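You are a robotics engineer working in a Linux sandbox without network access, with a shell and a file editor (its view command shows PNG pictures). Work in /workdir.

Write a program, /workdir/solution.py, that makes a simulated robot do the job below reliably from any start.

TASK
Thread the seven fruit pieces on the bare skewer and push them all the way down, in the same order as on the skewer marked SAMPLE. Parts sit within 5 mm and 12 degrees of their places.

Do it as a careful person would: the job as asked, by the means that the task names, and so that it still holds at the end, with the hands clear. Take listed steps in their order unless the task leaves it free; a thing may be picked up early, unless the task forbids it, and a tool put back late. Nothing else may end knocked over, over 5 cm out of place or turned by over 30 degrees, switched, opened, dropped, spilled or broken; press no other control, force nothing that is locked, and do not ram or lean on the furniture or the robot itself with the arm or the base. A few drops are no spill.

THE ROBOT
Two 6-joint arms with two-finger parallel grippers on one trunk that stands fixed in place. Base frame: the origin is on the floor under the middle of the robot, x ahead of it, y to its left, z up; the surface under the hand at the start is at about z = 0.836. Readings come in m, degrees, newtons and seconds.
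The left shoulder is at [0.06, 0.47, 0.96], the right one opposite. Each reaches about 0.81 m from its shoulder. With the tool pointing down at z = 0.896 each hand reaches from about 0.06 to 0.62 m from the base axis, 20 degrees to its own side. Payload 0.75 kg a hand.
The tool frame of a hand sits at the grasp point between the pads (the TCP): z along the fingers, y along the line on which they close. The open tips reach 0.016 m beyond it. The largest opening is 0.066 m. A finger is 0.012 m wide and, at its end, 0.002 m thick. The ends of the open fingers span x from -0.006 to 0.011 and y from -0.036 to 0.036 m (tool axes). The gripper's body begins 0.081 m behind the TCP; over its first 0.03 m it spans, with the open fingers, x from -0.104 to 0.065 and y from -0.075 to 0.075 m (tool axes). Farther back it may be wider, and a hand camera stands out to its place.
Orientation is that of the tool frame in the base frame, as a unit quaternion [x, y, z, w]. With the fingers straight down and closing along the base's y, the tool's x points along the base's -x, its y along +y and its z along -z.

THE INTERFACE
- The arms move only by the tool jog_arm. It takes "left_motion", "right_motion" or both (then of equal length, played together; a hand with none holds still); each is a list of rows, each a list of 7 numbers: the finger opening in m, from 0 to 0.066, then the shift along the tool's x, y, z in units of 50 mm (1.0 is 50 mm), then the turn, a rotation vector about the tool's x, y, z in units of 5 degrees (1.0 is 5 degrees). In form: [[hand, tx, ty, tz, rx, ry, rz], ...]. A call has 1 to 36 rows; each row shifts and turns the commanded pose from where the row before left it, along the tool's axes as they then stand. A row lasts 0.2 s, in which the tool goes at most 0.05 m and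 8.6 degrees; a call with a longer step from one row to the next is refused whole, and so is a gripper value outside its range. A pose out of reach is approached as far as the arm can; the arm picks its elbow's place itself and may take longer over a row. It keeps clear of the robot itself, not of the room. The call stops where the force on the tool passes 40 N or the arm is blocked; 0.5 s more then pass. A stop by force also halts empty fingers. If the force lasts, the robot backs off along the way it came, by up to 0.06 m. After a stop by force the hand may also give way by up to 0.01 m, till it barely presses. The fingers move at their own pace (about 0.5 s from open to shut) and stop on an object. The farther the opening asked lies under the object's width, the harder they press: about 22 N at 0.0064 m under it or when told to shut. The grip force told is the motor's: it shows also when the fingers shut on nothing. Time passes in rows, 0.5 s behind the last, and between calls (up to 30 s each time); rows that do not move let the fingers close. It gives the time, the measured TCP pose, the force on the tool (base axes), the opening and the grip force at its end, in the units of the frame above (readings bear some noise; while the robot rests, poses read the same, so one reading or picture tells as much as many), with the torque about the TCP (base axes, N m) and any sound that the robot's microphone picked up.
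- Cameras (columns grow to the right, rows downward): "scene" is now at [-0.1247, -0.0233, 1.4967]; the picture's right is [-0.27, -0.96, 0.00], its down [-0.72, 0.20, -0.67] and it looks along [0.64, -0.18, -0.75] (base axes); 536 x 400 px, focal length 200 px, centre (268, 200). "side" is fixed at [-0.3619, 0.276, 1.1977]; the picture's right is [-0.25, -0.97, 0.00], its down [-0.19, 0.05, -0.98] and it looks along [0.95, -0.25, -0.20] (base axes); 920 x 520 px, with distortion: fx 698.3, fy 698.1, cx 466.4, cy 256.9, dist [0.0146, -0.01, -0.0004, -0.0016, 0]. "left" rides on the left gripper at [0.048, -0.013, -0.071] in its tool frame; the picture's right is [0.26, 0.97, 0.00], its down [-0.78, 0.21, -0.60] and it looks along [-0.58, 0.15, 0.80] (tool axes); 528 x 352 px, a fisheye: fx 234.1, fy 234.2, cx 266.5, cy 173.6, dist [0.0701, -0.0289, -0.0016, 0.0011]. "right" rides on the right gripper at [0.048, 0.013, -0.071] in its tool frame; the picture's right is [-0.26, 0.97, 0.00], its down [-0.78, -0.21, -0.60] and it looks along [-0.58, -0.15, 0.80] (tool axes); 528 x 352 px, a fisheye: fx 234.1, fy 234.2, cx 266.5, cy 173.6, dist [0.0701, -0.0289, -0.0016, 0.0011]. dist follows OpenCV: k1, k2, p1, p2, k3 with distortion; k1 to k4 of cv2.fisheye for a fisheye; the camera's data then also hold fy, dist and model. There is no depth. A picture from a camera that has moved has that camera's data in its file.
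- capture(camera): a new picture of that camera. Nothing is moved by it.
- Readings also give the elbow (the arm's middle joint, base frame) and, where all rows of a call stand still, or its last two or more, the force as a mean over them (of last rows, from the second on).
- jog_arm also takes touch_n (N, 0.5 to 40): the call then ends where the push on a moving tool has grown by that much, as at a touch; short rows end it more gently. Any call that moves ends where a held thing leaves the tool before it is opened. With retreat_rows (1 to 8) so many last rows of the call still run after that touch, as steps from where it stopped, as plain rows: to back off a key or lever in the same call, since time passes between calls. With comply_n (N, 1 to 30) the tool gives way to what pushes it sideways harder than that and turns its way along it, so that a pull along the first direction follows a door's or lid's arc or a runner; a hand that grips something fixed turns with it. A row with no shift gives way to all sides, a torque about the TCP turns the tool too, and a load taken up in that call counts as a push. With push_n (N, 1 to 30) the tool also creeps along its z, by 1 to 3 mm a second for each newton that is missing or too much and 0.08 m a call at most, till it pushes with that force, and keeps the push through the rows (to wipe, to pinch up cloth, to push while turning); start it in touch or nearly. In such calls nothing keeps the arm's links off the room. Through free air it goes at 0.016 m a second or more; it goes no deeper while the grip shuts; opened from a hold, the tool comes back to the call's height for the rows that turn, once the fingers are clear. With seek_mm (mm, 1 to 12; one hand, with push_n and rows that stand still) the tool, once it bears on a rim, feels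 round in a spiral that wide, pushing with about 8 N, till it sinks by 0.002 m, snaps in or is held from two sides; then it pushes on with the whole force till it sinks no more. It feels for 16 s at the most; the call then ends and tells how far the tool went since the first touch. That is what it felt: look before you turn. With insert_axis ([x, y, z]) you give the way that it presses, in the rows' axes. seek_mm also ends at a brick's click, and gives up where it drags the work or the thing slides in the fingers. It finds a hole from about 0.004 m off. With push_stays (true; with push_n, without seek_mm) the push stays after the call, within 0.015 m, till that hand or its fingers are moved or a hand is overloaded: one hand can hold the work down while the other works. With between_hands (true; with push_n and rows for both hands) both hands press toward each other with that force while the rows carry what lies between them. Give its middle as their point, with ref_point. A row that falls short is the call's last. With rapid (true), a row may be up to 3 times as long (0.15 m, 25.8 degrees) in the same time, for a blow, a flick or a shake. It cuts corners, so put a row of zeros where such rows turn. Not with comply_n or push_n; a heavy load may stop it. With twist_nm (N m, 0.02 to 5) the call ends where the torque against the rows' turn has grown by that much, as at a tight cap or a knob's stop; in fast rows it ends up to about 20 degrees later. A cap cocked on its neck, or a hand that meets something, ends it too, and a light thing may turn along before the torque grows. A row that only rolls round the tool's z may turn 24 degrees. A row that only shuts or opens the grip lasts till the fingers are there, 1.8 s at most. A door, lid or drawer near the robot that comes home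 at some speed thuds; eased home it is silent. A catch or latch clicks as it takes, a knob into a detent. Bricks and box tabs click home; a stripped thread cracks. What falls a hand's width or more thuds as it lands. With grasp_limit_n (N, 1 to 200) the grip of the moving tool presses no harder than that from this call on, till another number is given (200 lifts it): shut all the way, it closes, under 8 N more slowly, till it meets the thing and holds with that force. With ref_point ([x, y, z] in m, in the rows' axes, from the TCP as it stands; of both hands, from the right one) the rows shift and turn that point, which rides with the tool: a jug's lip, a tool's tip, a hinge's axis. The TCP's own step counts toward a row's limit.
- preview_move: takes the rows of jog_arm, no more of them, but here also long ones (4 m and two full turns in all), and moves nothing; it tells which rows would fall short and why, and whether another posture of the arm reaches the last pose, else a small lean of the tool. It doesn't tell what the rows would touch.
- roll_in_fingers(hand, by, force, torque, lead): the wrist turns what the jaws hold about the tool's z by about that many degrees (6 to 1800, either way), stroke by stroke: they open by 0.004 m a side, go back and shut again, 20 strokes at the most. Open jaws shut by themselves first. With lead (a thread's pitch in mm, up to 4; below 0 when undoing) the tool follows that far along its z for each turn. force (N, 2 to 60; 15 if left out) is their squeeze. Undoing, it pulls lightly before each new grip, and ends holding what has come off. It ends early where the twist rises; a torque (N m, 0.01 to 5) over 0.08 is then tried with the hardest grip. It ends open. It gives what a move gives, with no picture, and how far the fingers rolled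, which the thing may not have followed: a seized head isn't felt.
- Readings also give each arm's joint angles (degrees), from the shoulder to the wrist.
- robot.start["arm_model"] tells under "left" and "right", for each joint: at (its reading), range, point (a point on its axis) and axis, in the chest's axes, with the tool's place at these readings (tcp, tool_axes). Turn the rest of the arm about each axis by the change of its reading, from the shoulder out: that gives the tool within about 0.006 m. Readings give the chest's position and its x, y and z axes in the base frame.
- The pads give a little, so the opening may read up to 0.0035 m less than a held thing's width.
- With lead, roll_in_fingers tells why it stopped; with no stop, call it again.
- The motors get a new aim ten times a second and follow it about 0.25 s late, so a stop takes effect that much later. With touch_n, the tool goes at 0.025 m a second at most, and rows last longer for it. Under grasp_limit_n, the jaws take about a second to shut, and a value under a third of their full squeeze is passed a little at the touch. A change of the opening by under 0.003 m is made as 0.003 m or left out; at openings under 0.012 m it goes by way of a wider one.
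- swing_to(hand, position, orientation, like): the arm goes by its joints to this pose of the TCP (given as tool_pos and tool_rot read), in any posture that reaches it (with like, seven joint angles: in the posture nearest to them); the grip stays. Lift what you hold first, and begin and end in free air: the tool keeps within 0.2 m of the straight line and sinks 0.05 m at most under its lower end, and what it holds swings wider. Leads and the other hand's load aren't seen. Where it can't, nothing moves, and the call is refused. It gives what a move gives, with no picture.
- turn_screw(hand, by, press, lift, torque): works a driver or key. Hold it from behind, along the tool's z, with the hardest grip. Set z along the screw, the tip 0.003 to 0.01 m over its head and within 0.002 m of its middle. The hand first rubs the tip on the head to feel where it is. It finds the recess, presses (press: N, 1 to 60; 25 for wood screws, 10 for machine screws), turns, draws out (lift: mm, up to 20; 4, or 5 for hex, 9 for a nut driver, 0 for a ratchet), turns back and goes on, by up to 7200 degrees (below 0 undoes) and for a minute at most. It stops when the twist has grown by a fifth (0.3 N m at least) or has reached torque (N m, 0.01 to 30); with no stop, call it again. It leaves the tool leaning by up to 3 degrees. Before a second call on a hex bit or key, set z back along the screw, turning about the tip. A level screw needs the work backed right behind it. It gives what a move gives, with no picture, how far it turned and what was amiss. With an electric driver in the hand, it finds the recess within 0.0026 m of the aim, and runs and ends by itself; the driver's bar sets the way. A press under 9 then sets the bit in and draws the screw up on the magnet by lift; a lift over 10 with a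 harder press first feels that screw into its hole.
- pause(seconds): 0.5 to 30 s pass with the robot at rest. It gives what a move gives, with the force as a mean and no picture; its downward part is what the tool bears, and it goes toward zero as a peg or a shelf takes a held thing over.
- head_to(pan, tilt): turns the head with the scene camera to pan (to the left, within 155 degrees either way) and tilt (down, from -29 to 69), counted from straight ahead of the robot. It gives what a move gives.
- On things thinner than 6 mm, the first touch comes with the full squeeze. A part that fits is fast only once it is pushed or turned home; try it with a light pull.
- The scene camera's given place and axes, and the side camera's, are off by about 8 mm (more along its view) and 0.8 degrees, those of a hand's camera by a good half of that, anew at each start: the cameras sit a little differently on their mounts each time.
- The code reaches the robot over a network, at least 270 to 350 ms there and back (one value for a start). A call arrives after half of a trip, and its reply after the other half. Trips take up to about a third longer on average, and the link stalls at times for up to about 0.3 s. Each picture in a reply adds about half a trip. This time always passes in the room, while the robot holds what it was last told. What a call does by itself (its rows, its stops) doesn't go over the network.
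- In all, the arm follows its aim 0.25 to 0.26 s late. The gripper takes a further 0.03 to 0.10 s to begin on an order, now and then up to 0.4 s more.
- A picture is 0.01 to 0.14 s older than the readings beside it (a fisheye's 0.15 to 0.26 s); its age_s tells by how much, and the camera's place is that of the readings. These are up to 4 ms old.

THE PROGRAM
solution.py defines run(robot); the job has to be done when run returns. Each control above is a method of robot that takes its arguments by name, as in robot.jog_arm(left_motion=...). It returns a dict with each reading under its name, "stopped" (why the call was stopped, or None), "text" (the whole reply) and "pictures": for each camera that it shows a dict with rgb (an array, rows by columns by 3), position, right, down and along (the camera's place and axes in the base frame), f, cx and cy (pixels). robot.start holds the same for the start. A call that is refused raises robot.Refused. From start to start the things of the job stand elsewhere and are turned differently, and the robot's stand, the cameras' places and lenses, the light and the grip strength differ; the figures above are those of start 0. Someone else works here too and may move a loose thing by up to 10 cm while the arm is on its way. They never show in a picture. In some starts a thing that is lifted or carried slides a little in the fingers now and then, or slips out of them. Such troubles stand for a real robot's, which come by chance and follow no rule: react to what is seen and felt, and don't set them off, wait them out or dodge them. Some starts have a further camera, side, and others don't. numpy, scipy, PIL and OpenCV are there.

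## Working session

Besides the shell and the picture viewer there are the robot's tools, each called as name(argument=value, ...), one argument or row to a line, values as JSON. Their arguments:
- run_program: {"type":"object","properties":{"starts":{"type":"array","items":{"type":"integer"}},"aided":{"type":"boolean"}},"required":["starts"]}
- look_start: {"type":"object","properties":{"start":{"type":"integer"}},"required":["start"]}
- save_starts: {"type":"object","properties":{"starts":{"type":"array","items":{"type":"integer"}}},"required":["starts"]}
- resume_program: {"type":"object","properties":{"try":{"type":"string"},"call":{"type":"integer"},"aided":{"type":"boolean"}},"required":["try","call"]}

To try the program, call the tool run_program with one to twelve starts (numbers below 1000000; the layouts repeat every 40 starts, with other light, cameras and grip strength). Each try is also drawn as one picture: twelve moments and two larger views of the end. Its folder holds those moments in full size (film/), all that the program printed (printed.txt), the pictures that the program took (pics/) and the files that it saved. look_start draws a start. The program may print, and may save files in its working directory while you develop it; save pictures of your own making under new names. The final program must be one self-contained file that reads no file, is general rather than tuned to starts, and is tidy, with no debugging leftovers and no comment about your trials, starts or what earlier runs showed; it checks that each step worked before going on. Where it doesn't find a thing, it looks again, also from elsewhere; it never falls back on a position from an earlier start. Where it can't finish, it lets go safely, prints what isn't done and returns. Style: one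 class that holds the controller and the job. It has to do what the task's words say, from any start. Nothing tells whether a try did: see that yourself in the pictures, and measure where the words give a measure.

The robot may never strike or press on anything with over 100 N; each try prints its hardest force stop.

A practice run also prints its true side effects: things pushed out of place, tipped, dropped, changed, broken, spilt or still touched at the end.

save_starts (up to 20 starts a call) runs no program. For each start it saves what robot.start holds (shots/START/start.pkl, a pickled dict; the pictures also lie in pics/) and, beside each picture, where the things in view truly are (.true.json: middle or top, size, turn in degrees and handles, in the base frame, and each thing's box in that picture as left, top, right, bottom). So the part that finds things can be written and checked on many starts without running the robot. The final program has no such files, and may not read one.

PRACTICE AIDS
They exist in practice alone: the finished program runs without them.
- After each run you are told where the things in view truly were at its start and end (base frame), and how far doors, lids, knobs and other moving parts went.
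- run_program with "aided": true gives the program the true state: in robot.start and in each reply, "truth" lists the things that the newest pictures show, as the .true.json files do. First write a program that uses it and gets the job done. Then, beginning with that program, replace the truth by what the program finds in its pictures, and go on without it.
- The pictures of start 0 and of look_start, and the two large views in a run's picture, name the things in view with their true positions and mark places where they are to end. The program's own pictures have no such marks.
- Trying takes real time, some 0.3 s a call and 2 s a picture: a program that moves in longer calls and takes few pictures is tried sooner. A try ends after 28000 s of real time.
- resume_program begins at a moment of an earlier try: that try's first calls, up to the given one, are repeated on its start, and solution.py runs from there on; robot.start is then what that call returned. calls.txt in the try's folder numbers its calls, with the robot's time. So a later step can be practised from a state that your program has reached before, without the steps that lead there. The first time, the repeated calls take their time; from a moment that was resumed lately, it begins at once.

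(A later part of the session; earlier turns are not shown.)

View /workdir/m_sample.png

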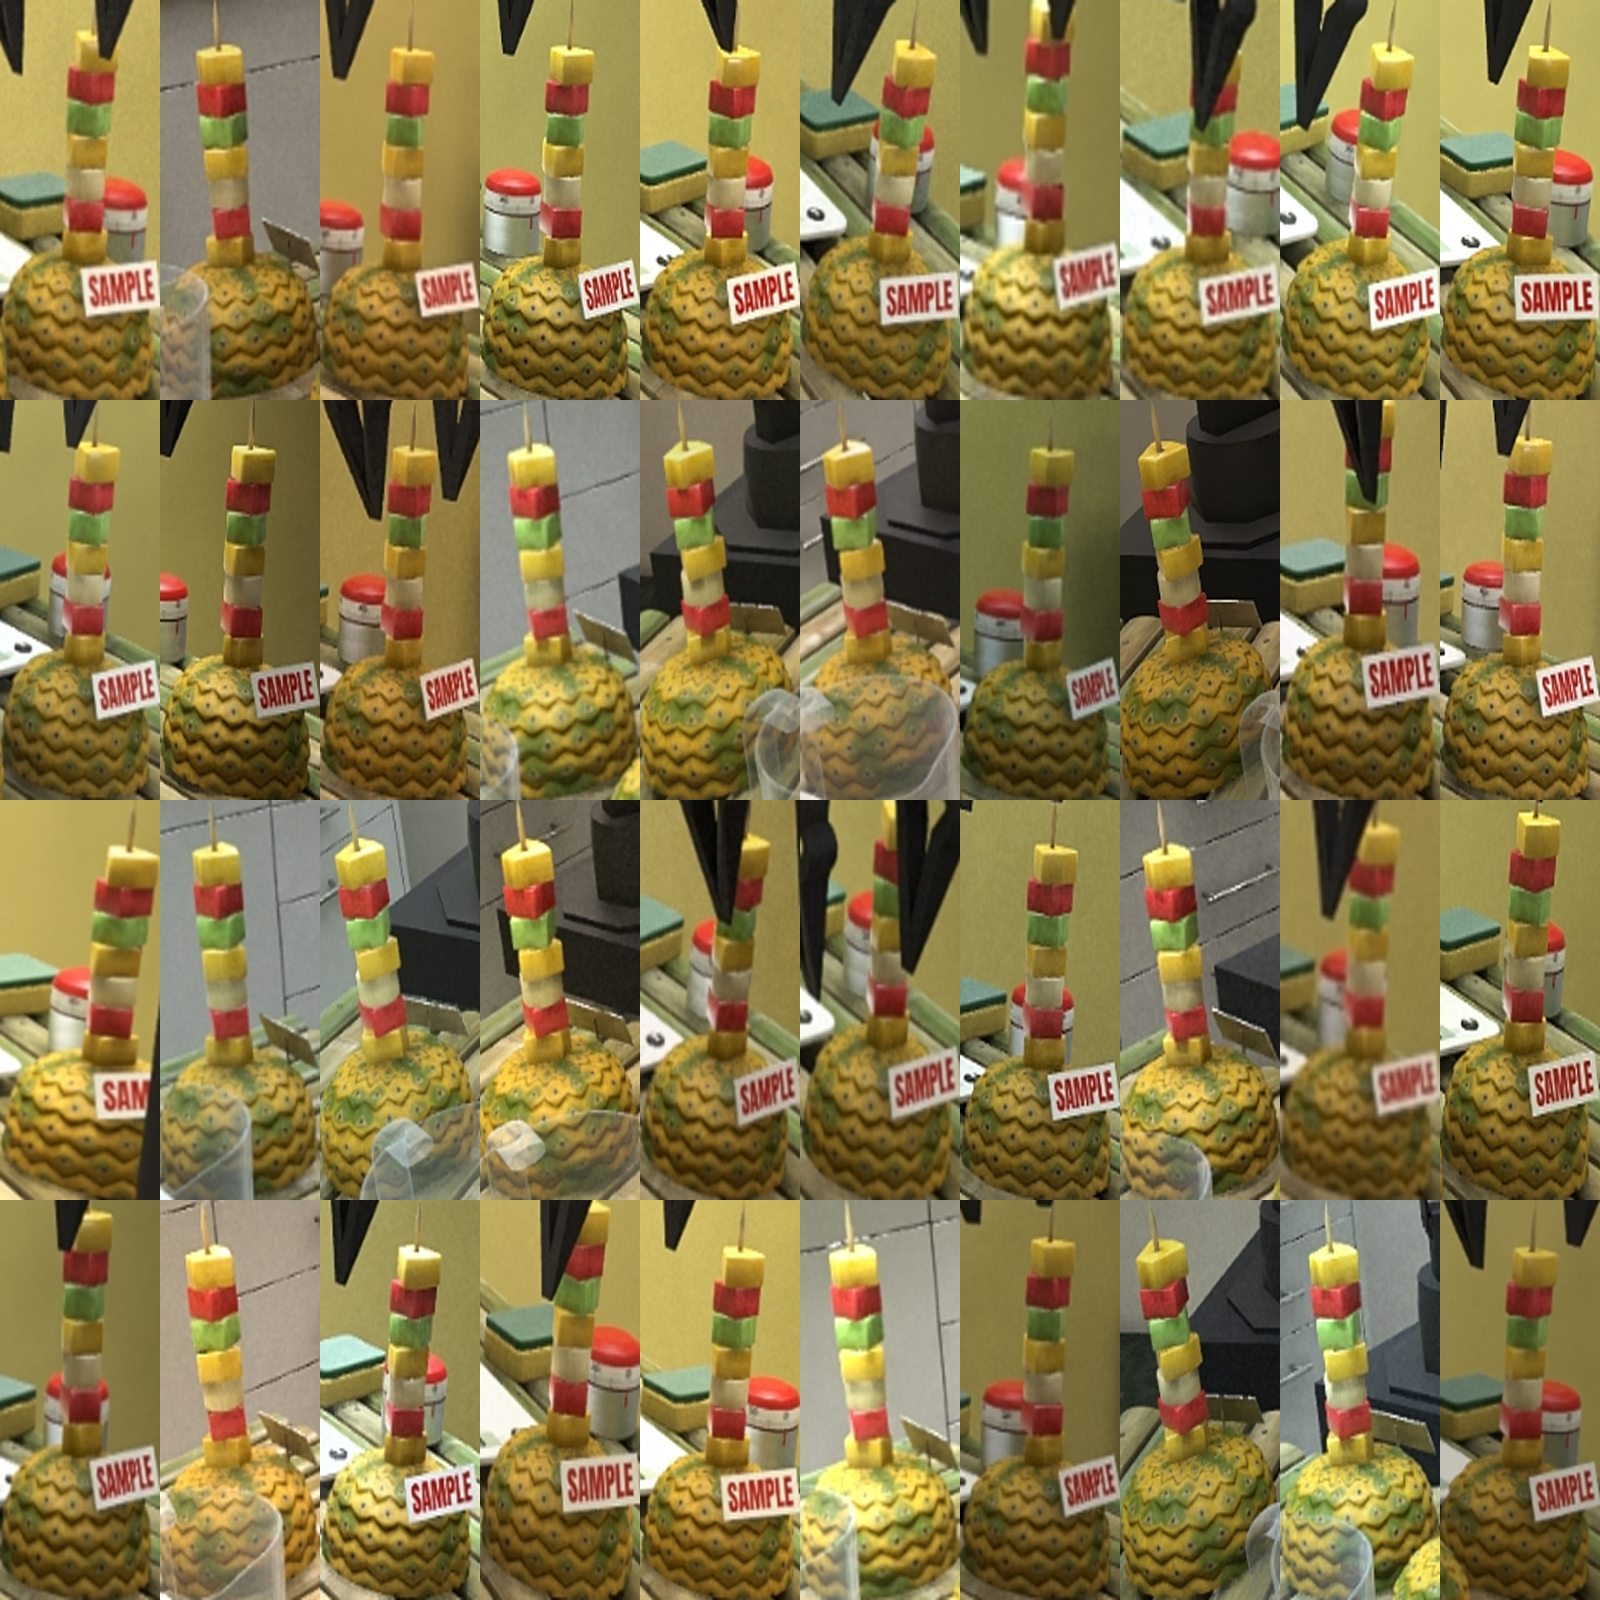

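View /workdir/z1.png

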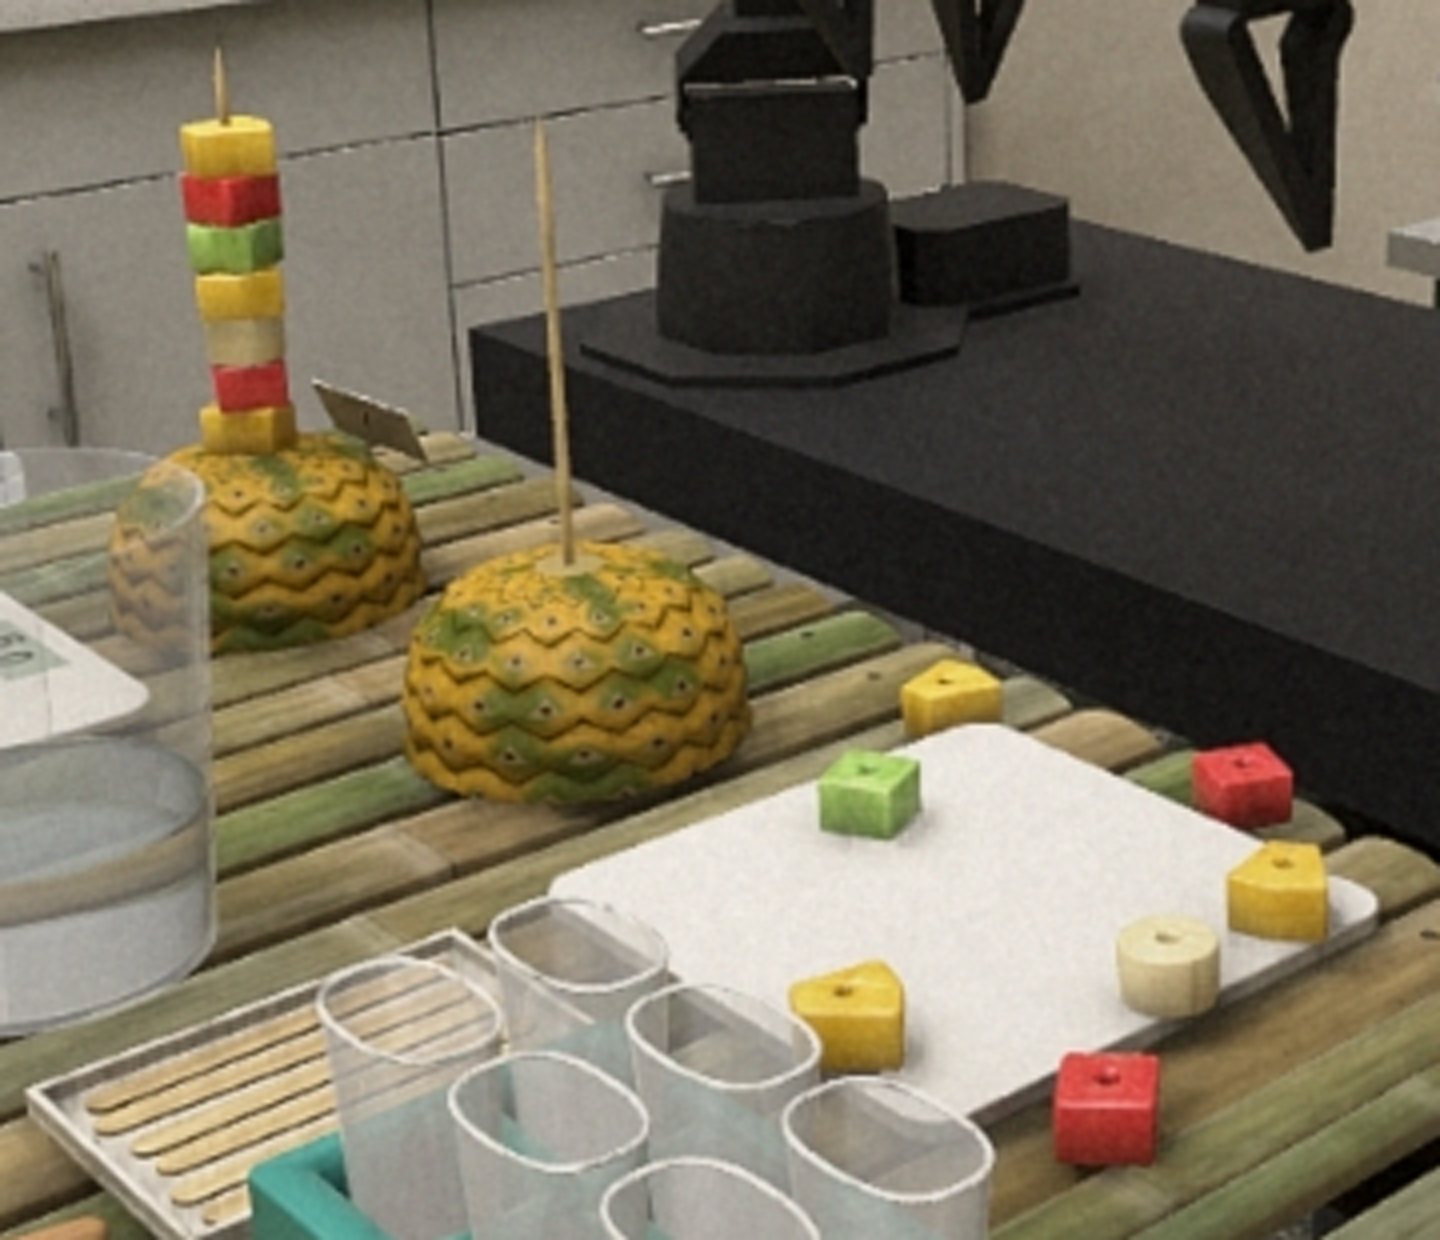

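```bash
cd /workdir; cat > solution.py <<'E'
import numpy as np, time
from scipy.spatial.transform import Rotation as Rot
def run(robot):
    def show(r,tag):
        print(tag, r['clock'], r['right_tool_pos'], r['right_tool_rot'], r['right_wrist_force'], r['right_joint angles'], r['stopped'], list(r.get('pictures',{})))
    print([m for m in dir(robot) if not m.startswith('_')])
    r=robot.jog_arm(right_motion=[[0.066,0,0,0,0,0,0]]); print(r['text']); print(r.keys()); show(r,'zero')
    r=robot.jog_arm(right_motion=[[0.066,0,0,0,0,0,0]]); show(r,'zero')
    for i in range(4):
        r=robot.jog_arm(right_motion=[[0.066,0,0.02,0,0,0,0]]); show(r,'y+1')
    for i in range(4):
        r=robot.jog_arm(right_motion=[[0.066,0,-0.02,0,0,0,0]]); show(r,'y-1')
    for i in range(3):
        r=robot.jog_arm(right_motion=[[0.066,0,0,0.06,0,0,0]]); show(r,'z+3')
    for i in range(3):
        r=robot.jog_arm(right_motion=[[0.066,0,0,-0.06,0,0,0]]); show(r,'z-3')
    r=robot.pause(seconds=1); show(r,'pause'); print(r['text'])
    p=robot.preview_move(right_motion=[[0.066,-6,6,0,0,0,0]]); print(p)
    r=robot.capture(camera='right'); print(r['text'], r.keys())
    r=robot.head_to(pan=-10,tilt=45); print(r['text'], list(r['pictures']))
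E
```

```text
(no output)
```

run_program(
  starts=[0],
  aided=true,
)

```text
start 0: the program ran to its end; ended at 22 s after 20 calls; force stops 0; side effects: none; picture: runs/004_start0/film.png
truly, at the start (base frame, m): pineapple half with the bare skewer middle [0.48, -0.226, 0.955], turned 108.0 degrees; pineapple wedge middle [0.527, 0.177, 0.85], turned 52.0 degrees; watermelon cube middle [0.446, 0.051, 0.858], turned 103.0 degrees; banana slice middle [0.54, -0.009, 0.858], turned -104.0 degrees; pineapple wedge middle [0.541, 0.04, 0.858], turned 95.0 degrees; honeydew cube middle [0.41, 0.161, 0.85], turned -174.0 degrees; watermelon cube middle [0.498, 0.118, 0.858], turned 68.0 degrees; pineapple wedge middle [0.419, -0.017, 0.858], turned 20.0 degrees; sample fruit skewer middle [0.505, -0.38, 0.955], turned -90.0 degrees; small white fruit board middle [0.48, 0.025, 0.844], turned -90.0 degrees; kitchen scale tare button middle [0.624, -0.415, 0.859], slid to -0.0 (shut 0.0, open 0.002); measuring jug middle [0.695, -0.165, 0.913], turned -110.0 degrees; ice lolly mould middle [0.667, 0.105, 0.888], turned -90.0 degrees; ice lolly mould middle [0.667, 0.165, 0.888], turned -90.0 degrees; lolly stick middle [0.674, -0.052, 0.844], turned -89.0 degrees; kitchen scale middle [0.71, -0.36, 0.849], turned -90.0 degrees
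truly, at the end (base frame, m): pineapple half with the bare skewer middle [0.48, -0.226, 0.955], turned 108.0 degrees; pineapple wedge middle [0.527, 0.177, 0.85], turned 52.0 degrees; watermelon cube middle [0.446, 0.051, 0.858], turned 103.0 degrees; banana slice middle [0.54, -0.009, 0.858], turned -104.0 degrees; pineapple wedge middle [0.541, 0.04, 0.858], turned 95.0 degrees; honeydew cube middle [0.41, 0.161, 0.85], turned -174.0 degrees; watermelon cube middle [0.498, 0.118, 0.858], turned 68.0 degrees; pineapple wedge middle [0.419, -0.017, 0.858], turned 20.0 degrees; sample fruit skewer middle [0.505, -0.38, 0.955], turned -90.0 degrees; small white fruit board middle [0.48, 0.025, 0.844], turned -90.0 degrees; kitchen scale tare button middle [0.624, -0.415, 0.859], slid to -0.0 (shut 0.0, open 0.002); measuring jug middle [0.695, -0.165, 0.913], turned -110.0 degrees; ice lolly mould middle [0.667, 0.105, 0.888], turned -90.0 degrees; ice lolly mould middle [0.667, 0.165, 0.888], turned -90.0 degrees; lolly stick middle [0.674, -0.052, 0.844], turned -89.0 degrees; kitchen scale middle [0.71, -0.36, 0.849], turned -90.0 degrees
truly, parts that move: kitchen scale tare button slides from 0 (shut) to 2 (open) mm: -0 at the start, -0 to -0 on the way, -0 at the end
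0.161, 0.85], 'size': [0.027, 0.027, 0.019], 'yaw': -174.0, 'tilt': 0, 'foot_top_z': [0.84, 0.859]}, {'name': 'watermelon cube', 'centre': [0.498, 0.118, 0.858], 'size': [0.027, 0.027, 0.019], 'yaw': 68.0, 'tilt': 0, 'foot_top_z': [0.848, 0.867]}, {'name': 'pineapple wedge', 'centre': [0.419, -0.017, 0.858], 'size': [0.032, 0.034, 0.019], 'yaw': 20.0, 'tilt': 0, 'foot_top_z': [0.848, 0.867]}, {'name': 'sample fruit skewer', 'centre': [0.505, -0.38, 0.955], 'size': [0.122, 0.122, 0.23], 'yaw': -90.0, 'tilt': 0, 'foot_top_z': [0.84, 1.07]}, {'name': 'small white fruit board', 'centre': [0.48, 0.025, 0.844], 'size': [0.2, 0.19, 0.008], 'yaw': -90.0, 'tilt': 0, 'foot_top_z': [0.84, 0.848]}, {'name': 'kitchen scale tare button', 'centre': [0.624, -0.415, 0.859], 'handles': [[0.624, -0.415, 0.86]], 'moves': 'slides', 'axis': [0.0, -0.01, -1.0], 'now': -0.0, 'shut_open': [0.0, 0.002]}, {'name': 'measuring jug', 'centre': [0.695, -0.165, 0.913], 'size': [0.173, 0.12, 0.145], 'yaw': -110.0, 'tilt': 0, 'foot_top_z': [0.84, 0.985], 'handles': [[0.667, -0.241, 0.92]]}, {'name': 'ice lolly mould', 'centre': [0.667, 0.105, 0.888], 'size': [0.052, 0.033, 0.088], 'yaw': -90.0, 'tilt': 0, 'foot_top_z': [0.844, 0.932]}, {'name': 'ice lolly mould', 'centre': [0.667, 0.165, 0.888], 'size': [0.052, 0.033, 0.088], 'yaw': -90.0, 'tilt': 0, 'foot_top_z': [0.844, 0.932]}, {'name': 'lolly stick', 'centre': [0.674, -0.052, 0.844], 'size': [0.01, 0.114, 0.002], 'yaw': -89.0, 'tilt': 0, 'foot_top_z': [0.843, 0.845]}, {'name': 'kitchen scale', 'centre': [0.71, -0.36, 0.849], 'size': [0.17, 0.22, 0.018], 'yaw': -90.0, 'tilt': 0, 'foot_top_z': [0.839, 0.858]}], 'pictures': {}}
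taken dict_keys(['stopped', 'text', 'taken', 'truth', 'pictures'])
clock: 22.1
left_tool_pos: [0.2791, 0.0786, 1.0699]
left_tool_rot: [0.002, 1.0, 0.01, -0.005]
left_wrist_force: [0.6, -0.3, -0.4]
left_wrist_torque: [0.01, 0.02, 0.01]
left_grip_width: 0.066
left_grasp_force: 0.0
left_joint angles: [60.8, 19.5, 0.0, 61.5, 0.0, 100.2, 60.5]
left_elbow: [0.1361, 0.334, 1.2231]
right_tool_pos: [0.3464, -0.2326, 1.0692]
right_tool_rot: [-0.001, 1.0, -0.007, -0.011]
right_wrist_force: [-0.8, -0.8, -1.3]
right_wrist_torque: [0.04, -0.04, -0.03]
right_grip_width: 0.066
right_grasp_force: 0.0
right_joint angles: [39.6, 3.5, 0.0, 84.0, 0.3, 94.1, 39.4]
right_elbow: [0.1199, -0.4211, 1.2559]
chest position: [0.0001, -0.0, 0.9601]
chest axes: [[1.0, 0.0, 0.0], [0.0, 1.0, 0.0], [0.0, 0.0, 1.0]]
head pan, tilt: [-10.1, 45.1] []
```

```bash
cd /workdir; ls -R runs/004_start0 | head -40; cut -c1-420 runs/004_start0/printed.txt | grep -v '^left_\|^chest' | head -60; cat runs/004_start0/calls.txt | head -8
```

```text
runs/004_start0:
calls.txt
film
film.png
pics
printed.txt
solution.py

runs/004_start0/film:
00_0s.png
01_0s.png
02_5s.png
03_5s.png
04_11s.png
05_11s.png
06_17s.png
07_17s.png
08_22s.png
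09_22s.png
10_22s.png
11_22s.png

runs/004_start0/pics:
000_left.json
000_left.png
000_right.json
000_right.png
000_scene.json
000_scene.png
000_side.json
000_side.png
022_right.json
022_right.png
['Refused', 'start']
clock: 0.9
right_tool_pos: [0.3468, -0.2321, 1.072]
right_tool_rot: [-0.002, 1.0, -0.004, -0.009]
right_wrist_force: [-0.1, 0.1, 1.2]
right_mean force: [0.44, 0.33, -0.18]
right_wrist_torque: [0.01, -0.06, 0.0]
right_grip_width: 0.066
right_grasp_force: 0.2
right_joint angles: [39.6, 3.3, 0.0, 83.7, 0.2, 94.1, 39.3]
right_elbow: [0.119, -0.4211, 1.256]
right joints allow a turn about the tool's z of: [130.0, -210.0]
head pan, tilt: [-15.8, 48.3]
dict_keys(['stopped', 'text', 'clock', 'left_tool_pos', 'left_tool_rot', 'left_wrist_force', 'left_mean force', 'left_wrist_torque', 'left_grip_width', 'left_grasp_force', 'left_joint angles', 'left_elbow', 'right_tool_pos', 'right_tool_rot', 'right_wrist_force', 'right_mean force', 'right_wrist_torque', 'right_grip_width', 'right_grasp_force', 'right_joint angles', 'right_elbow', "right joints allow a turn about the
zero 0.9 [0.3468, -0.2321, 1.072] [-0.002, 1.0, -0.004, -0.009] [-0.1, 0.1, 1.2] [39.6, 3.3, 0.0, 83.7, 0.2, 94.1, 39.3] None []
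zero 2.1 [0.3468, -0.2321, 1.072] [-0.002, 1.0, -0.004, -0.009] [0.6, 0.3, -0.4] [39.6, 3.3, 0.0, 83.7, 0.2, 94.1, 39.3] None []
y+1 3.2 [0.3468, -0.2322, 1.0719] [-0.002, 1.0, -0.005, -0.009] [-1.2, -0.7, -1.4] [39.6, 3.3, 0.0, 83.7, 0.2, 94.2, 39.3] None []
y+1 4.3 [0.3468, -0.2322, 1.072] [-0.002, 1.0, -0.005, -0.009] [-2.0, -0.9, -1.0] [39.6, 3.3, 0.0, 83.7, 0.2, 94.2, 39.3] None []
y+1 5.5 [0.3467, -0.2322, 1.072] [-0.002, 1.0, -0.005, -0.009] [-3.3, -2.5, -3.2] [39.6, 3.3, 0.0, 83.6, 0.2, 94.2, 39.3] None []
y+1 6.8 [0.3468, -0.2319, 1.072] [-0.002, 1.0, -0.005, -0.01] [-3.5, -2.6, -2.4] [39.6, 3.5, 0.0, 83.5, 0.2, 94.3, 39.4] None []
y-1 7.9 [0.3466, -0.232, 1.0724] [-0.002, 1.0, -0.006, -0.01] [-2.9, -2.8, -1.7] [39.6, 3.5, 0.0, 83.4, 0.2, 94.4, 39.4] None []
y-1 9.1 [0.3467, -0.2319, 1.0725] [-0.002, 1.0, -0.005, -0.01] [-0.3, -1.6, -0.1] [39.6, 3.5, 0.0, 83.4, 0.2, 94.4, 39.4] None []
y-1 10.1 [0.3467, -0.2318, 1.0725] [-0.002, 1.0, -0.005, -0.01] [0.0, 0.0, -0.4] [39.6, 3.5, 0.0, 83.4, 0.2, 94.4, 39.4] None []
y-1 11.2 [0.3468, -0.2318, 1.0725] [-0.002, 1.0, -0.005, -0.01] [1.1, 0.6, 0.0] [39.6, 3.5, 0.0, 83.4, 0.3, 94.4, 39.4] None []
z+3 12.3 [0.3477, -0.2306, 1.0709] [-0.002, 1.0, -0.003, -0.007] [1.7, 1.3, 2.0] [39.6, 3.5, 0.0, 83.6, 0.3, 93.8, 39.4] None []
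z+3 13.3 [0.3478, -0.2306, 1.0676] [-0.002, 1.0, -0.003, -0.008] [1.2, 0.6, 1.2] [39.6, 3.5, 0.0, 84.2, 0.3, 93.2, 39.4] None []
z+3 14.4 [0.3476, -0.2309, 1.0639] [-0.002, 1.0, -0.004, -0.009] [2.7, 1.0, 1.8] [39.6, 3.5, 0.0, 85.0, 0.3, 92.6, 39.4] None []
z-3 15.5 [0.3464, -0.2322, 1.0632] [-0.002, 1.0, -0.007, -0.012] [-0.8, -0.2, -1.1] [39.6, 3.5, 0.0, 85.1, 0.3, 93.1, 39.4] None []
z-3 16.6 [0.3457, -0.2328, 1.0646] [-0.002, 1.0, -0.008, -0.013] [-0.8, -0.9, -2.1] [39.6, 3.5, 0.0, 84.8, 0.3, 93.4, 39.4] None []
z-3 17.7 [0.3461, -0.2327, 1.0684] [-0.002, 1.0, -0.008, -0.013] [-1.6, -1.1, -1.4] [39.6, 3.5, 0.0, 84.2, 0.3, 94.1, 39.4] None []
pause 19.6 [0.3462, -0.2326, 1.0688] [-0.001, 1.0, -0.008, -0.012] [-1.6, -1.5, -1.5] [39.6, 3.5, 0.0, 84.1, 0.3, 94.1, 39.4] None []
clock: 19.6
right_tool_pos: [0.3462, -0.2326, 1.0688]
right_tool_rot: [-0.001, 1.0, -0.008, -0.012]
right_wrist_force: [-1.6, -1.5, -1.5]
right_mean force: [-1.52, -1.02, -1.78]
right_wrist_torque: [0.0, -0.05, -0.01]
right_grip_width: 0.066
right_grasp_force: 0.0
right_joint angles: [39.6, 3.5, 0.0, 84.1, 0.3, 94.1, 39.4]
right_elbow: [0.1201, -0.42, 1.256]
head pan, tilt: [-15.8, 48.3]
{'stopped': None, 'text': 'right hand would fall short: row 1 (row 1: the arm is stretched; short by 0.281 m and 0.0 degrees; no clear posture reaches the last pose from here)', 'right hand would fall short': 'row 1 (row 1: the arm is stretched; short by 0.281 m and 0.0 degrees; no clear posture reaches the last pose from here)', 'truth': [{'name': 'pineapple half with the bare skewer', 'centre': [0.48, -0.226, 0.955
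taken dict_keys(['stopped', 'text', 'taken', 'truth', 'pictures'])
clock: 22.1
right_tool_pos: [0.3464, -0.2326, 1.0692]
right_tool_rot: [-0.001, 1.0, -0.007, -0.011]
right_wrist_force: [-0.8, -0.8, -1.3]
right_wrist_torque: [0.04, -0.04, -0.03]
right_grip_width: 0.066
right_grasp_force: 0.0
right_joint angles: [39.6, 3.5, 0.0, 84.0, 0.3, 94.1, 39.4]
right_elbow: [0.1199, -0.4211, 1.2559]
head pan, tilt: [-10.1, 45.1] []
1 0.9 s jog_arm
2 2.1 s jog_arm
3 3.2 s jog_arm
4 4.3 s jog_arm
5 5.5 s jog_arm
6 6.8 s jog_arm
7 7.9 s jog_arm
8 9.1 s jog_arm
```

```bash
mkdir -p /workdir/dev; cd /workdir/dev; cat > lib0.py <<'E'
import numpy as np, time, pickle, cv2
from scipy.spatial.transform import Rotation as Rot
J=[0,1,3,4,5,6]
def rv(v): return cv2.Rodrigues(np.asarray(v,float))[0]
def lg(R): return Rot.from_matrix(R).as_rotvec()
class Kin:
    def __init__(s,m,chest=(0,0,0.96)):
        s.q0=np.radians(np.array(m['at'])[J]); s.pt=np.array(m['point'])[J]+chest
        s.ax=np.array(m['axis'])[J]; s.ax/=np.linalg.norm(s.ax,axis=1)[:,None]
        s.p0=np.array(m['tcp'])+chest
        u,_,v=np.linalg.svd(np.array(m['tool_axes']).T); s.R0=u@v
        s.lim=np.radians(np.array(m['range'])[J])
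    def chain(s,q):
        R=np.eye(3); t=np.zeros(3); P=[];A=[]
        for i in range(6):
            P.append(R@s.pt[i]+t); A.append(R@s.ax[i])
            Ri=rv(s.ax[i]*(q[i]-s.q0[i])); t=t+R@(s.pt[i]-Ri@s.pt[i]); R=R@Ri
        return R@s.p0+t,R@s.R0,np.array(P),np.array(A)
    def fk(s,q): return s.chain(q)[:2]
    def jac(s,q):
        p,R,P,A=s.chain(q); return p,R,np.vstack([np.cross(A,p-P).T,A.T])
    def ik(s,p,R,q):
        q=np.array(q,float)
        for _ in range(60):
            p1,R1,Jm=s.jac(q); e=np.r_[p-p1,lg(R@R1.T)]
            if np.abs(e).max()<1e-6: break
            d=np.linalg.solve(Jm.T@Jm+1e-6*np.eye(6),Jm.T@e); q+=d*min(1,0.3/np.abs(d).max())
        return q,np.abs(e).max()
def toolR(az,tilt,roll=0):
    R=np.diag([-1.,1,-1])
    return rv([0,0,np.radians(az)])@rv([0,-np.radians(tilt),0])@R@rv([0,0,np.radians(roll)])
class Bot:
    def __init__(s,robot):
        s.r=robot; s.last=robot.start; s.log=[]
        s.kin={h:Kin(robot.start['arm_model'][h]) for h in ('left','right')} if 'arm_model' in robot.start else None
        s.cmd={h:s.pose(h) for h in ('left','right')}; s.grip={'left':.066,'right':.066}
    def pose(s,h): return np.array(s.last[h+'_tool_pos']),Rot.from_quat(s.last[h+'_tool_rot']).as_matrix()
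    def q(s,h):
        q=np.radians(np.array(s.last[h+'_joint angles'])[J]); p,R=s.pose(h)
        p1,R1,Jm=s.kin[h].jac(q); w=np.r_[[1/1e-4]*3,[1/1e-3]*3]
        A=np.vstack([Jm*w[:,None],np.eye(6)/6e-4]); b=np.r_[np.r_[p-p1,lg(R@R1.T)]*w,np.zeros(6)]
        return q+np.linalg.lstsq(A,b,rcond=None)[0]
    def rec(s,tag,r,**k):
        if 'clock' in r: s.last=r
        s.log.append(dict(tag=tag,r={a:b for a,b in r.items() if a!='pictures'},cmd=dict(s.cmd),**k))
    def swing(s,h,p,R,**k):
        r=s.r.swing_to(hand=h,position=list(map(float,p)),orientation=Rot.from_matrix(R).as_quat().tolist(),**k)
        s.cmd[h]=(np.array(p,float),R); s.rec('swing',r); return r
    def rows(s,h,poses,grip=None,tag='jog',**k):
        if grip is not None: s.grip[h]=grip
        p0,R0=s.cmd[h]; rows=[]
        for p,R in poses:
            rows.append([s.grip[h],*(R0.T@(p-p0)/0.05),*(np.degrees(lg(R0.T@R))/5)]); p0,R0=p,R
        r=s.r.jog_arm(**{h+'_motion':np.array(rows).tolist()},**k); s.cmd[h]=(p0,R0); s.rec(tag,r); return r
    def line(s,h,p,R=None,step=0.03,grip=None,hold=0,**k):
        p0,R0=s.cmd[h]; p=np.array(p,float); R=R0 if R is None else R; w=lg(R0.T@R)
        n=int(max(1,np.ceil(np.linalg.norm(p-p0)/step),np.ceil(np.degrees(np.linalg.norm(w))/7)))
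        return s.rows(h,[(p0+(p-p0)*i/n,R0@rv(w*i/n)) for i in range(1,n+1)]+[(p,R)]*hold,grip,**k)
    def snap(s,cam,tag=''):
        r=s.r.capture(camera=cam); pic=r['pictures'][cam]
        s.log.append(dict(tag='pic',name=tag,cam=cam,pic=pic,truth=r.get('truth'),r={a:b for a,b in s.last.items() if a!='pictures'},cmd=dict(s.cmd)))
        return pic
    def save(s): pickle.dump(s.log,open('log.pkl','wb'))
E
cat > e1.py <<'E'
def run(robot):
    b=Bot(robot)
    try:
      for h,p,R in [('right',[0.36,-0.17,1.12],toolR(42,40)),('right',[0.40,-0.05,0.93],toolR(50,35))]:
        if p[2]<1: b.line('left',[0.25,0.35,1.1]); b.line(h,[0.33,-0.1,1.1])
        b.swing(h,p,R)
        q0,e=b.kin[h].ik(np.array(p),R,b.q(h))
        seq=list(np.arange(0,2.01,0.25))+list(np.arange(1.75,-2.01,-0.25))+list(np.arange(-1.75,0.6,0.25))
        for a in seq:
            q=q0+np.radians(a)*np.array([1,1,-1,1,1,1])
            b.rows(h,[b.kin[h].fk(q)])
            b.log[-1].update(qc=q,qm=b.q(h),a=a)
    finally: b.save()
E
cat lib0.py e1.py > ../solution.py
```

```text
(no output)
```

run_program(
  starts=[0],
)

```text
start 0: the program ran to its end; ended at 86 s after 74 calls; force stops 0; side effects: none; picture: runs/005_start0/film.png
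truly, at the start (base frame, m): pineapple half with the bare skewer middle [0.48, -0.226, 0.955], turned 108.0 degrees; pineapple wedge middle [0.527, 0.177, 0.85], turned 52.0 degrees; watermelon cube middle [0.446, 0.051, 0.858], turned 103.0 degrees; banana slice middle [0.54, -0.009, 0.858], turned -104.0 degrees; pineapple wedge middle [0.541, 0.04, 0.858], turned 95.0 degrees; honeydew cube middle [0.41, 0.161, 0.85], turned -174.0 degrees; watermelon cube middle [0.498, 0.118, 0.858], turned 68.0 degrees; pineapple wedge middle [0.419, -0.017, 0.858], turned 20.0 degrees; sample fruit skewer middle [0.505, -0.38, 0.955], turned -90.0 degrees; small white fruit board middle [0.48, 0.025, 0.844], turned -90.0 degrees; kitchen scale tare button middle [0.624, -0.415, 0.859], slid to -0.0 (shut 0.0, open 0.002); measuring jug middle [0.695, -0.165, 0.913], turned -110.0 degrees; ice lolly mould middle [0.667, 0.105, 0.888], turned -90.0 degrees; ice lolly mould middle [0.667, 0.165, 0.888], turned -90.0 degrees; lolly stick middle [0.674, -0.052, 0.844], turned -89.0 degrees; kitchen scale middle [0.71, -0.36, 0.849], turned -90.0 degrees
truly, at the end (base frame, m): pineapple half with the bare skewer middle [0.48, -0.226, 0.955], turned 108.0 degrees; pineapple wedge middle [0.527, 0.177, 0.85], turned 52.0 degrees; watermelon cube middle [0.446, 0.051, 0.858], turned 103.0 degrees; banana slice middle [0.54, -0.009, 0.858], turned -104.0 degrees; pineapple wedge middle [0.541, 0.04, 0.858], turned 95.0 degrees; honeydew cube middle [0.41, 0.161, 0.85], turned -174.0 degrees; watermelon cube middle [0.498, 0.118, 0.858], turned 68.0 degrees; pineapple wedge middle [0.419, -0.017, 0.858], turned 20.0 degrees; small white fruit board middle [0.48, 0.025, 0.844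], turned -90.0 degrees; lolly stick middle [0.674, -0.052, 0.844], turned -89.0 degrees; lolly stick middle [0.674, -0.023, 0.844], turned -89.0 degrees; lolly stick middle [0.673, -0.008, 0.844], turned -91.0 degrees; lolly stick middle [0.677, -0.037, 0.844], turned -91.0 degrees; small dish middle [0.675, -0.015, 0.845], turned -90.0 degrees; lolly stick middle [0.677, 0.007, 0.844], turned -89.0 degrees; lolly stick middle [0.675, 0.022, 0.844], turned -90.0 degrees
truly, parts that move: kitchen scale tare button slides from 0 (shut) to 2 (open) mm: -0 at the start, -0 to -0 on the way, -0 at the end
```

```bash
cd /workdir; python3 -c "import matplotlib" 2>&1|tail -1; ls runs/005_start0; python3 - <<'E'
import pickle, numpy as np
np.set_printoptions(precision=2,suppress=True,linewidth=200)
L=pickle.load(open('/workdir/runs/005_start0/log.pkl','rb'))
k=0
for l in L:
    if l['tag']=='swing': print('swing',l['cmd']['right'][0],l['r']['right_tool_pos'],l['r']['right_joint angles'],l['r']['clock']);k=0
    if 'qc' in l:
        k+=1
        if k<9 or k%2: print('%5.2f'%l['a'],np.degrees(l['qc']-l['qm']),l['r']['right_wrist_force'],l['r']['right_wrist_torque'])
E
```

```text
ModuleNotFoundError: No module named 'matplotlib'
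calls.txt
film
film.png
log.pkl
pics
printed.txt
solution.py
swing [ 0.36 -0.17  1.12] [0.3623, -0.1696, 1.1097] [46.1, -10.7, 0.0, 100.6, -3.4, 52.0, 5.9] 1.8
 0.00 [ 0.18 -1.18 -0.13 -0.03 -0.36 -0.38] [2.7, 1.5, 1.3] [0.0, 0.03, 0.0]
 0.25 [ 0.23 -0.96 -0.4  -0.08 -0.09 -0.12] [1.2, 0.7, 2.0] [-0.04, 0.02, -0.03]
 0.50 [ 0.14 -0.71 -0.64  0.19 -0.13  0.13] [0.1, -0.8, -1.6] [0.02, -0.08, 0.03]
 0.75 [ 0.21 -0.42 -0.9   0.12  0.    0.08] [-0.5, -1.4, -0.6] [0.04, -0.08, 0.02]
 1.00 [ 0.13 -0.34 -0.86  0.42 -0.44 -0.05] [-2.1, -2.5, -1.5] [0.0, -0.07, 0.07]
 1.25 [ 0.12 -0.25 -0.99  0.54 -0.27 -0.19] [-1.6, -2.0, -1.5] [-0.02, -0.02, 0.04]
 1.50 [ 0.24 -0.21 -1.18  0.06 -0.07 -0.06] [-2.6, -2.1, -2.0] [0.02, -0.02, -0.02]
 1.75 [ 0.46 -0.28 -1.17 -0.45  0.14  0.18] [-1.9, -2.9, -1.3] [0.01, -0.03, -0.02]
 2.00 [ 0.42 -0.35 -1.06 -0.22 -0.04  0.44] [-2.1, -2.5, -1.1] [0.04, -0.04, 0.02]
 1.50 [-0.09 -0.84 -0.51 -0.52 -0.2  -0.07] [0.1, 0.2, 0.9] [0.0, 0.07, -0.04]
 1.00 [-0.1  -1.29 -0.02 -0.41 -0.43  0.14] [1.8, 2.4, 1.4] [-0.03, 0.05, -0.03]
 0.50 [-0.27 -1.4  -0.02  0.11 -0.33 -0.17] [2.3, 3.8, 1.4] [-0.05, -0.01, -0.04]
 0.00 [-0.34 -1.1  -0.41 -0.21  0.01 -0.15] [2.3, 2.3, 0.9] [-0.03, 0.1, -0.05]
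-0.50 [-0.18 -1.3  -0.08 -0.12 -0.45  0.03] [2.0, 2.7, 0.6] [-0.06, 0.01, -0.01]
-1.00 [-0.24 -1.23 -0.13  0.19 -0.33 -0.07] [2.4, 2.6, 0.2] [0.0, 0.05, 0.02]
-1.50 [-0.28 -1.15 -0.23  0.18 -0.23 -0.17] [1.8, 2.0, 1.5] [-0.07, 0.05, 0.01]
-2.00 [-0.2  -1.16 -0.06 -0.42 -0.53  0.14] [1.7, 2.6, 0.9] [0.02, 0.08, -0.02]
-1.50 [ 0.16 -0.64 -0.61  0.08 -0.22  0.23] [-0.2, -0.2, -0.3] [0.02, -0.02, 0.04]
-1.00 [-0.1  -0.13 -1.08  0.59  0.05 -0.35] [-0.1, -2.3, -1.7] [0.03, -0.02, 0.03]
-0.50 [ 0.23 -0.06 -1.28  0.01  0.04  0.05] [-1.8, -1.0, -1.5] [-0.02, -0.01, -0.06]
 0.00 [ 0.13 -0.33 -1.03 -0.21 -0.22 -0.06] [-3.0, -1.5, -1.1] [-0.01, 0.0, -0.04]
 0.50 [ 0.19 -0.22 -1.29  0.1   0.15  0.05] [-1.3, -3.0, -1.9] [0.03, -0.06, -0.01]
swing [ 0.4  -0.05  0.93] [0.3951, -0.055, 0.9191] [51.4, 19.7, 0.0, 97.3, -1.8, 29.9, 3.1] 46.8
 0.00 [-0.16 -0.53 -0.88  0.28 -0.27 -0.32] [-1.8, -1.5, -0.2] [0.05, -0.03, -0.04]
 0.25 [ 0.12 -0.38 -1.06 -0.32 -0.05  0.17] [-2.5, -3.0, 0.2] [0.03, -0.02, 0.02]
 0.50 [ 0.31 -0.29 -1.31  0.12  0.22  0.41] [-1.6, -3.0, 0.2] [-0.03, 0.01, 0.04]
 0.75 [ 0.29 -0.41 -1.25 -0.04  0.36  0.55] [-2.0, -2.9, 0.4] [0.02, -0.06, 0.02]
 1.00 [ 0.41 -0.45 -0.92 -0.29 -0.19  0.8 ] [-2.4, -4.0, -0.8] [0.02, -0.04, 0.03]
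 1.25 [ 0.2  -0.48 -0.86  0.25 -0.31  0.25] [-2.3, -2.0, -0.3] [-0.07, 0.01, 0.06]
 1.50 [ 0.32 -0.45 -0.96 -0.08 -0.16  0.5 ] [-2.6, -3.9, -0.6] [0.02, -0.06, 0.06]
 1.75 [ 0.36 -0.42 -1.09 -0.33 -0.05  0.56] [-2.7, -3.6, -0.2] [0.05, -0.03, 0.04]
 2.00 [ 0.32 -0.39 -1.16  0.01  0.15  0.49] [-0.8, -2.5, -0.5] [0.03, -0.04, 0.02]
 1.50 [-0.21 -0.9  -0.63 -0.27 -0.33 -0.09] [-1.6, -1.2, -0.1] [-0.05, 0.06, -0.05]
 1.00 [-0.2  -1.37 -0.18 -0.07 -0.16 -0.2 ] [1.9, 2.7, 0.3] [0.08, -0.02, -0.07]
 0.50 [-0.36 -1.82  0.24  0.2  -0.56 -0.32] [2.0, 3.3, -0.3] [-0.04, -0.01, -0.01]
 0.00 [-0.22 -2.1   0.35 -0.36 -0.66  0.13] [3.4, 2.9, -0.1] [0.0, 0.08, -0.05]
-0.50 [-0.13 -1.99  0.11 -0.18 -0.56 -0.19] [2.7, 3.2, -1.8] [-0.03, 0.09, -0.08]
-1.00 [-0.24 -1.82 -0.29 -0.01  0.13 -0.42] [3.6, 4.1, -0.6] [-0.02, 0.05, -0.03]
-1.50 [-0.25 -1.77 -0.18  0.04  0.01 -0.38] [2.0, 3.4, -1.3] [-0.07, 0.09, -0.07]
-2.00 [-0.17 -1.83 -0.18 -0.4  -0.08 -0.1 ] [1.9, 3.7, -1.1] [-0.02, 0.01, -0.08]
-1.50 [ 0.31 -1.29 -0.7   0.11 -0.08  0.19] [-0.6, -0.4, -0.5] [-0.01, -0.05, -0.02]
-1.00 [ 0.46 -0.75 -1.07 -0.4   0.14  0.29] [-2.1, -3.1, -1.4] [0.05, -0.05, -0.02]
-0.50 [ 0.36 -0.29 -1.19  0.19  0.04 -0.01] [-2.7, -2.5, 0.4] [0.0, -0.09, 0.02]
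 0.00 [ 0.2  -0.29 -1.1   0.4  -0.36 -0.21] [-2.4, -3.5, -0.2] [0.02, -0.07, 0.01]
 0.50 [ 0.29 -0.31 -1.19 -0.28 -0.07  0.22] [-3.1, -2.9, 0.8] [0.04, -0.05, -0.05]
```

```bash
cd /workdir/dev; cat >> lib0.py <<'E'
    def goto(s,h,p,R,n=2,**k):
        p=np.array(p,float); s.line(h,p+[0,0,0.008],R,**k)
        for _ in range(n):
            pm,Rm=s.pose(h); pc,Rc=s.cmd[h]
            s.line(h,pc+(p-pm)*0.8,rv(lg(R@Rm.T)*0.5)@Rc)
E
cat > e2.py <<'E'
def run(robot):
    b=Bot(robot)
    try:
        b.snap('left','start')
        for p,R in [([0.36,0.10,1.02],toolR(-45,0)),([0.40,0.12,0.97],toolR(-45,0)),([0.42,0.15,0.96],toolR(-45,20)),([0.42,0.15,0.96],toolR(-45,0,45)),([0.42,0.15,0.96],toolR(-45,0,-45)),([0.42,0.15,0.96],toolR(-45,0,90)),([0.36,0.05,1.08],toolR(-50,45)),([0.3,0.3,1.08],toolR(-40,10))]:
            b.goto('left',p,R,0); b.snap('left')
        for p,R in [([0.36,-0.28,1.12],toolR(30,20)),([0.40,-0.27,1.12],toolR(30,35)),([0.47,-0.23,1.11],toolR(30,35)),([0.33,-0.1,1.11],toolR(50,20)),([0.38,-0.06,0.95],toolR(50,30)),([0.41,-0.03,0.90],toolR(50,30))]:
            b.goto('right',p,R,0); b.snap('right')
        b.snap('side')
        b.line('right',b.cmd['right'][0],grip=0.027,hold=2); b.snap('right')
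        b.line('right',b.cmd['right'][0],grip=0.0,hold=2); b.snap('right')
    finally: b.save()
E
cat lib0.py e2.py > ../solution.py
cat > mont.py <<'E'
import sys,pickle,cv2,numpy as np
def mont(ims,cols,out,scale=1.0,labels=None):
    h=max(i.shape[0] for i in ims); w=max(i.shape[1] for i in ims)
    rows=(len(ims)+cols-1)//cols; M=np.zeros((rows*h,cols*w,3),np.uint8)
    for k,i in enumerate(ims):
        i=np.ascontiguousarray(i).copy()
        cv2.putText(i,str(labels[k] if labels else k),(3,14),0,0.5,(255,0,255),1,cv2.LINE_AA)
        M[k//cols*h:k//cols*h+i.shape[0],k%cols*w:k%cols*w+i.shape[1]]=i
    if scale!=1: M=cv2.resize(M,None,fx=scale,fy=scale,interpolation=cv2.INTER_CUBIC if scale>1 else cv2.INTER_AREA)
    cv2.imwrite(out,M[...,::-1])
def pics(run):
    import glob
    d=glob.glob(f'/workdir/runs/{int(run):03d}_*')[0]
    return [l for l in pickle.load(open(d+'/log.pkl','rb')) if l['tag']=='pic']
if __name__=='__main__':
    P=pics(sys.argv[1]); idx=eval(sys.argv[2]); cols=int(sys.argv[3]); sc=float(sys.argv[4]) if len(sys.argv)>4 else 1
    crop=eval(sys.argv[5]) if len(sys.argv)>5 else None
    ims=[P[i]['pic']['rgb'] for i in idx]
    if crop: ims=[i[crop[1]:crop[3],crop[0]:crop[2]] for i in ims]
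    mont(ims,cols,'/workdir/v.png',sc,[f"{i} {P[i]['name']}" for i in idx])
E
```

```text
(no output)
```

run_program(
  starts=[0],
  aided=true,
)

```text
start 0: the program ran to its end; ended at 48 s after 34 calls; force stops 0; side effects: none; picture: runs/006_start0/film.png
truly, at the start (base frame, m): pineapple half with the bare skewer middle [0.48, -0.226, 0.955], turned 108.0 degrees; pineapple wedge middle [0.527, 0.177, 0.85], turned 52.0 degrees; watermelon cube middle [0.446, 0.051, 0.858], turned 103.0 degrees; banana slice middle [0.54, -0.009, 0.858], turned -104.0 degrees; pineapple wedge middle [0.541, 0.04, 0.858], turned 95.0 degrees; honeydew cube middle [0.41, 0.161, 0.85], turned -174.0 degrees; watermelon cube middle [0.498, 0.118, 0.858], turned 68.0 degrees; pineapple wedge middle [0.419, -0.017, 0.858], turned 20.0 degrees; sample fruit skewer middle [0.505, -0.38, 0.955], turned -90.0 degrees; small white fruit board middle [0.48, 0.025, 0.844], turned -90.0 degrees; kitchen scale tare button middle [0.624, -0.415, 0.859], slid to -0.0 (shut 0.0, open 0.002); measuring jug middle [0.695, -0.165, 0.913], turned -110.0 degrees; ice lolly mould middle [0.667, 0.105, 0.888], turned -90.0 degrees; ice lolly mould middle [0.667, 0.165, 0.888], turned -90.0 degrees; lolly stick middle [0.674, -0.052, 0.844], turned -89.0 degrees; kitchen scale middle [0.71, -0.36, 0.849], turned -90.0 degrees
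truly, at the end (base frame, m): pineapple half with the bare skewer middle [0.449, -0.184, 0.955], turned 108.0 degrees; pineapple wedge middle [0.527, 0.177, 0.85], turned 52.0 degrees; watermelon cube middle [0.446, 0.051, 0.858], turned 103.0 degrees; banana slice middle [0.54, -0.009, 0.858], turned -104.0 degrees; pineapple wedge middle [0.541, 0.04, 0.858], turned 95.0 degrees; honeydew cube middle [0.41, 0.161, 0.85], turned -174.0 degrees; watermelon cube middle [0.498, 0.118, 0.858], turned 68.0 degrees; pineapple wedge middle [0.419, -0.017, 0.858], turned 20.0 degrees; small white fruit board middle [0.48, 0.025, 0.844], turned -90.0 degrees; lolly stick middle [0.673, -0.008, 0.844], turned -91.0 degrees; lolly stick middle [0.674, -0.023, 0.844], turned -89.0 degrees; lolly stick middle [0.674, -0.052, 0.844], turned -89.0 degrees; small dish middle [0.675, -0.015, 0.845], turned -90.0 degrees; lolly stick middle [0.677, -0.037, 0.844], turned -91.0 degrees; lolly stick middle [0.677, 0.007, 0.844], turned -89.0 degrees; lolly stick middle [0.675, 0.022, 0.844], turned -90.0 degrees
truly, parts that move: kitchen scale tare button slides from 0 (shut) to 2 (open) mm: -0 at the start, -0 to -0 on the way, -0 at the end
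```

```bash
cd /workdir/dev; python3 mont.py 6 "[1,2,3,7,9,10,11,14,16]" 3
```

```text
(no output)
```

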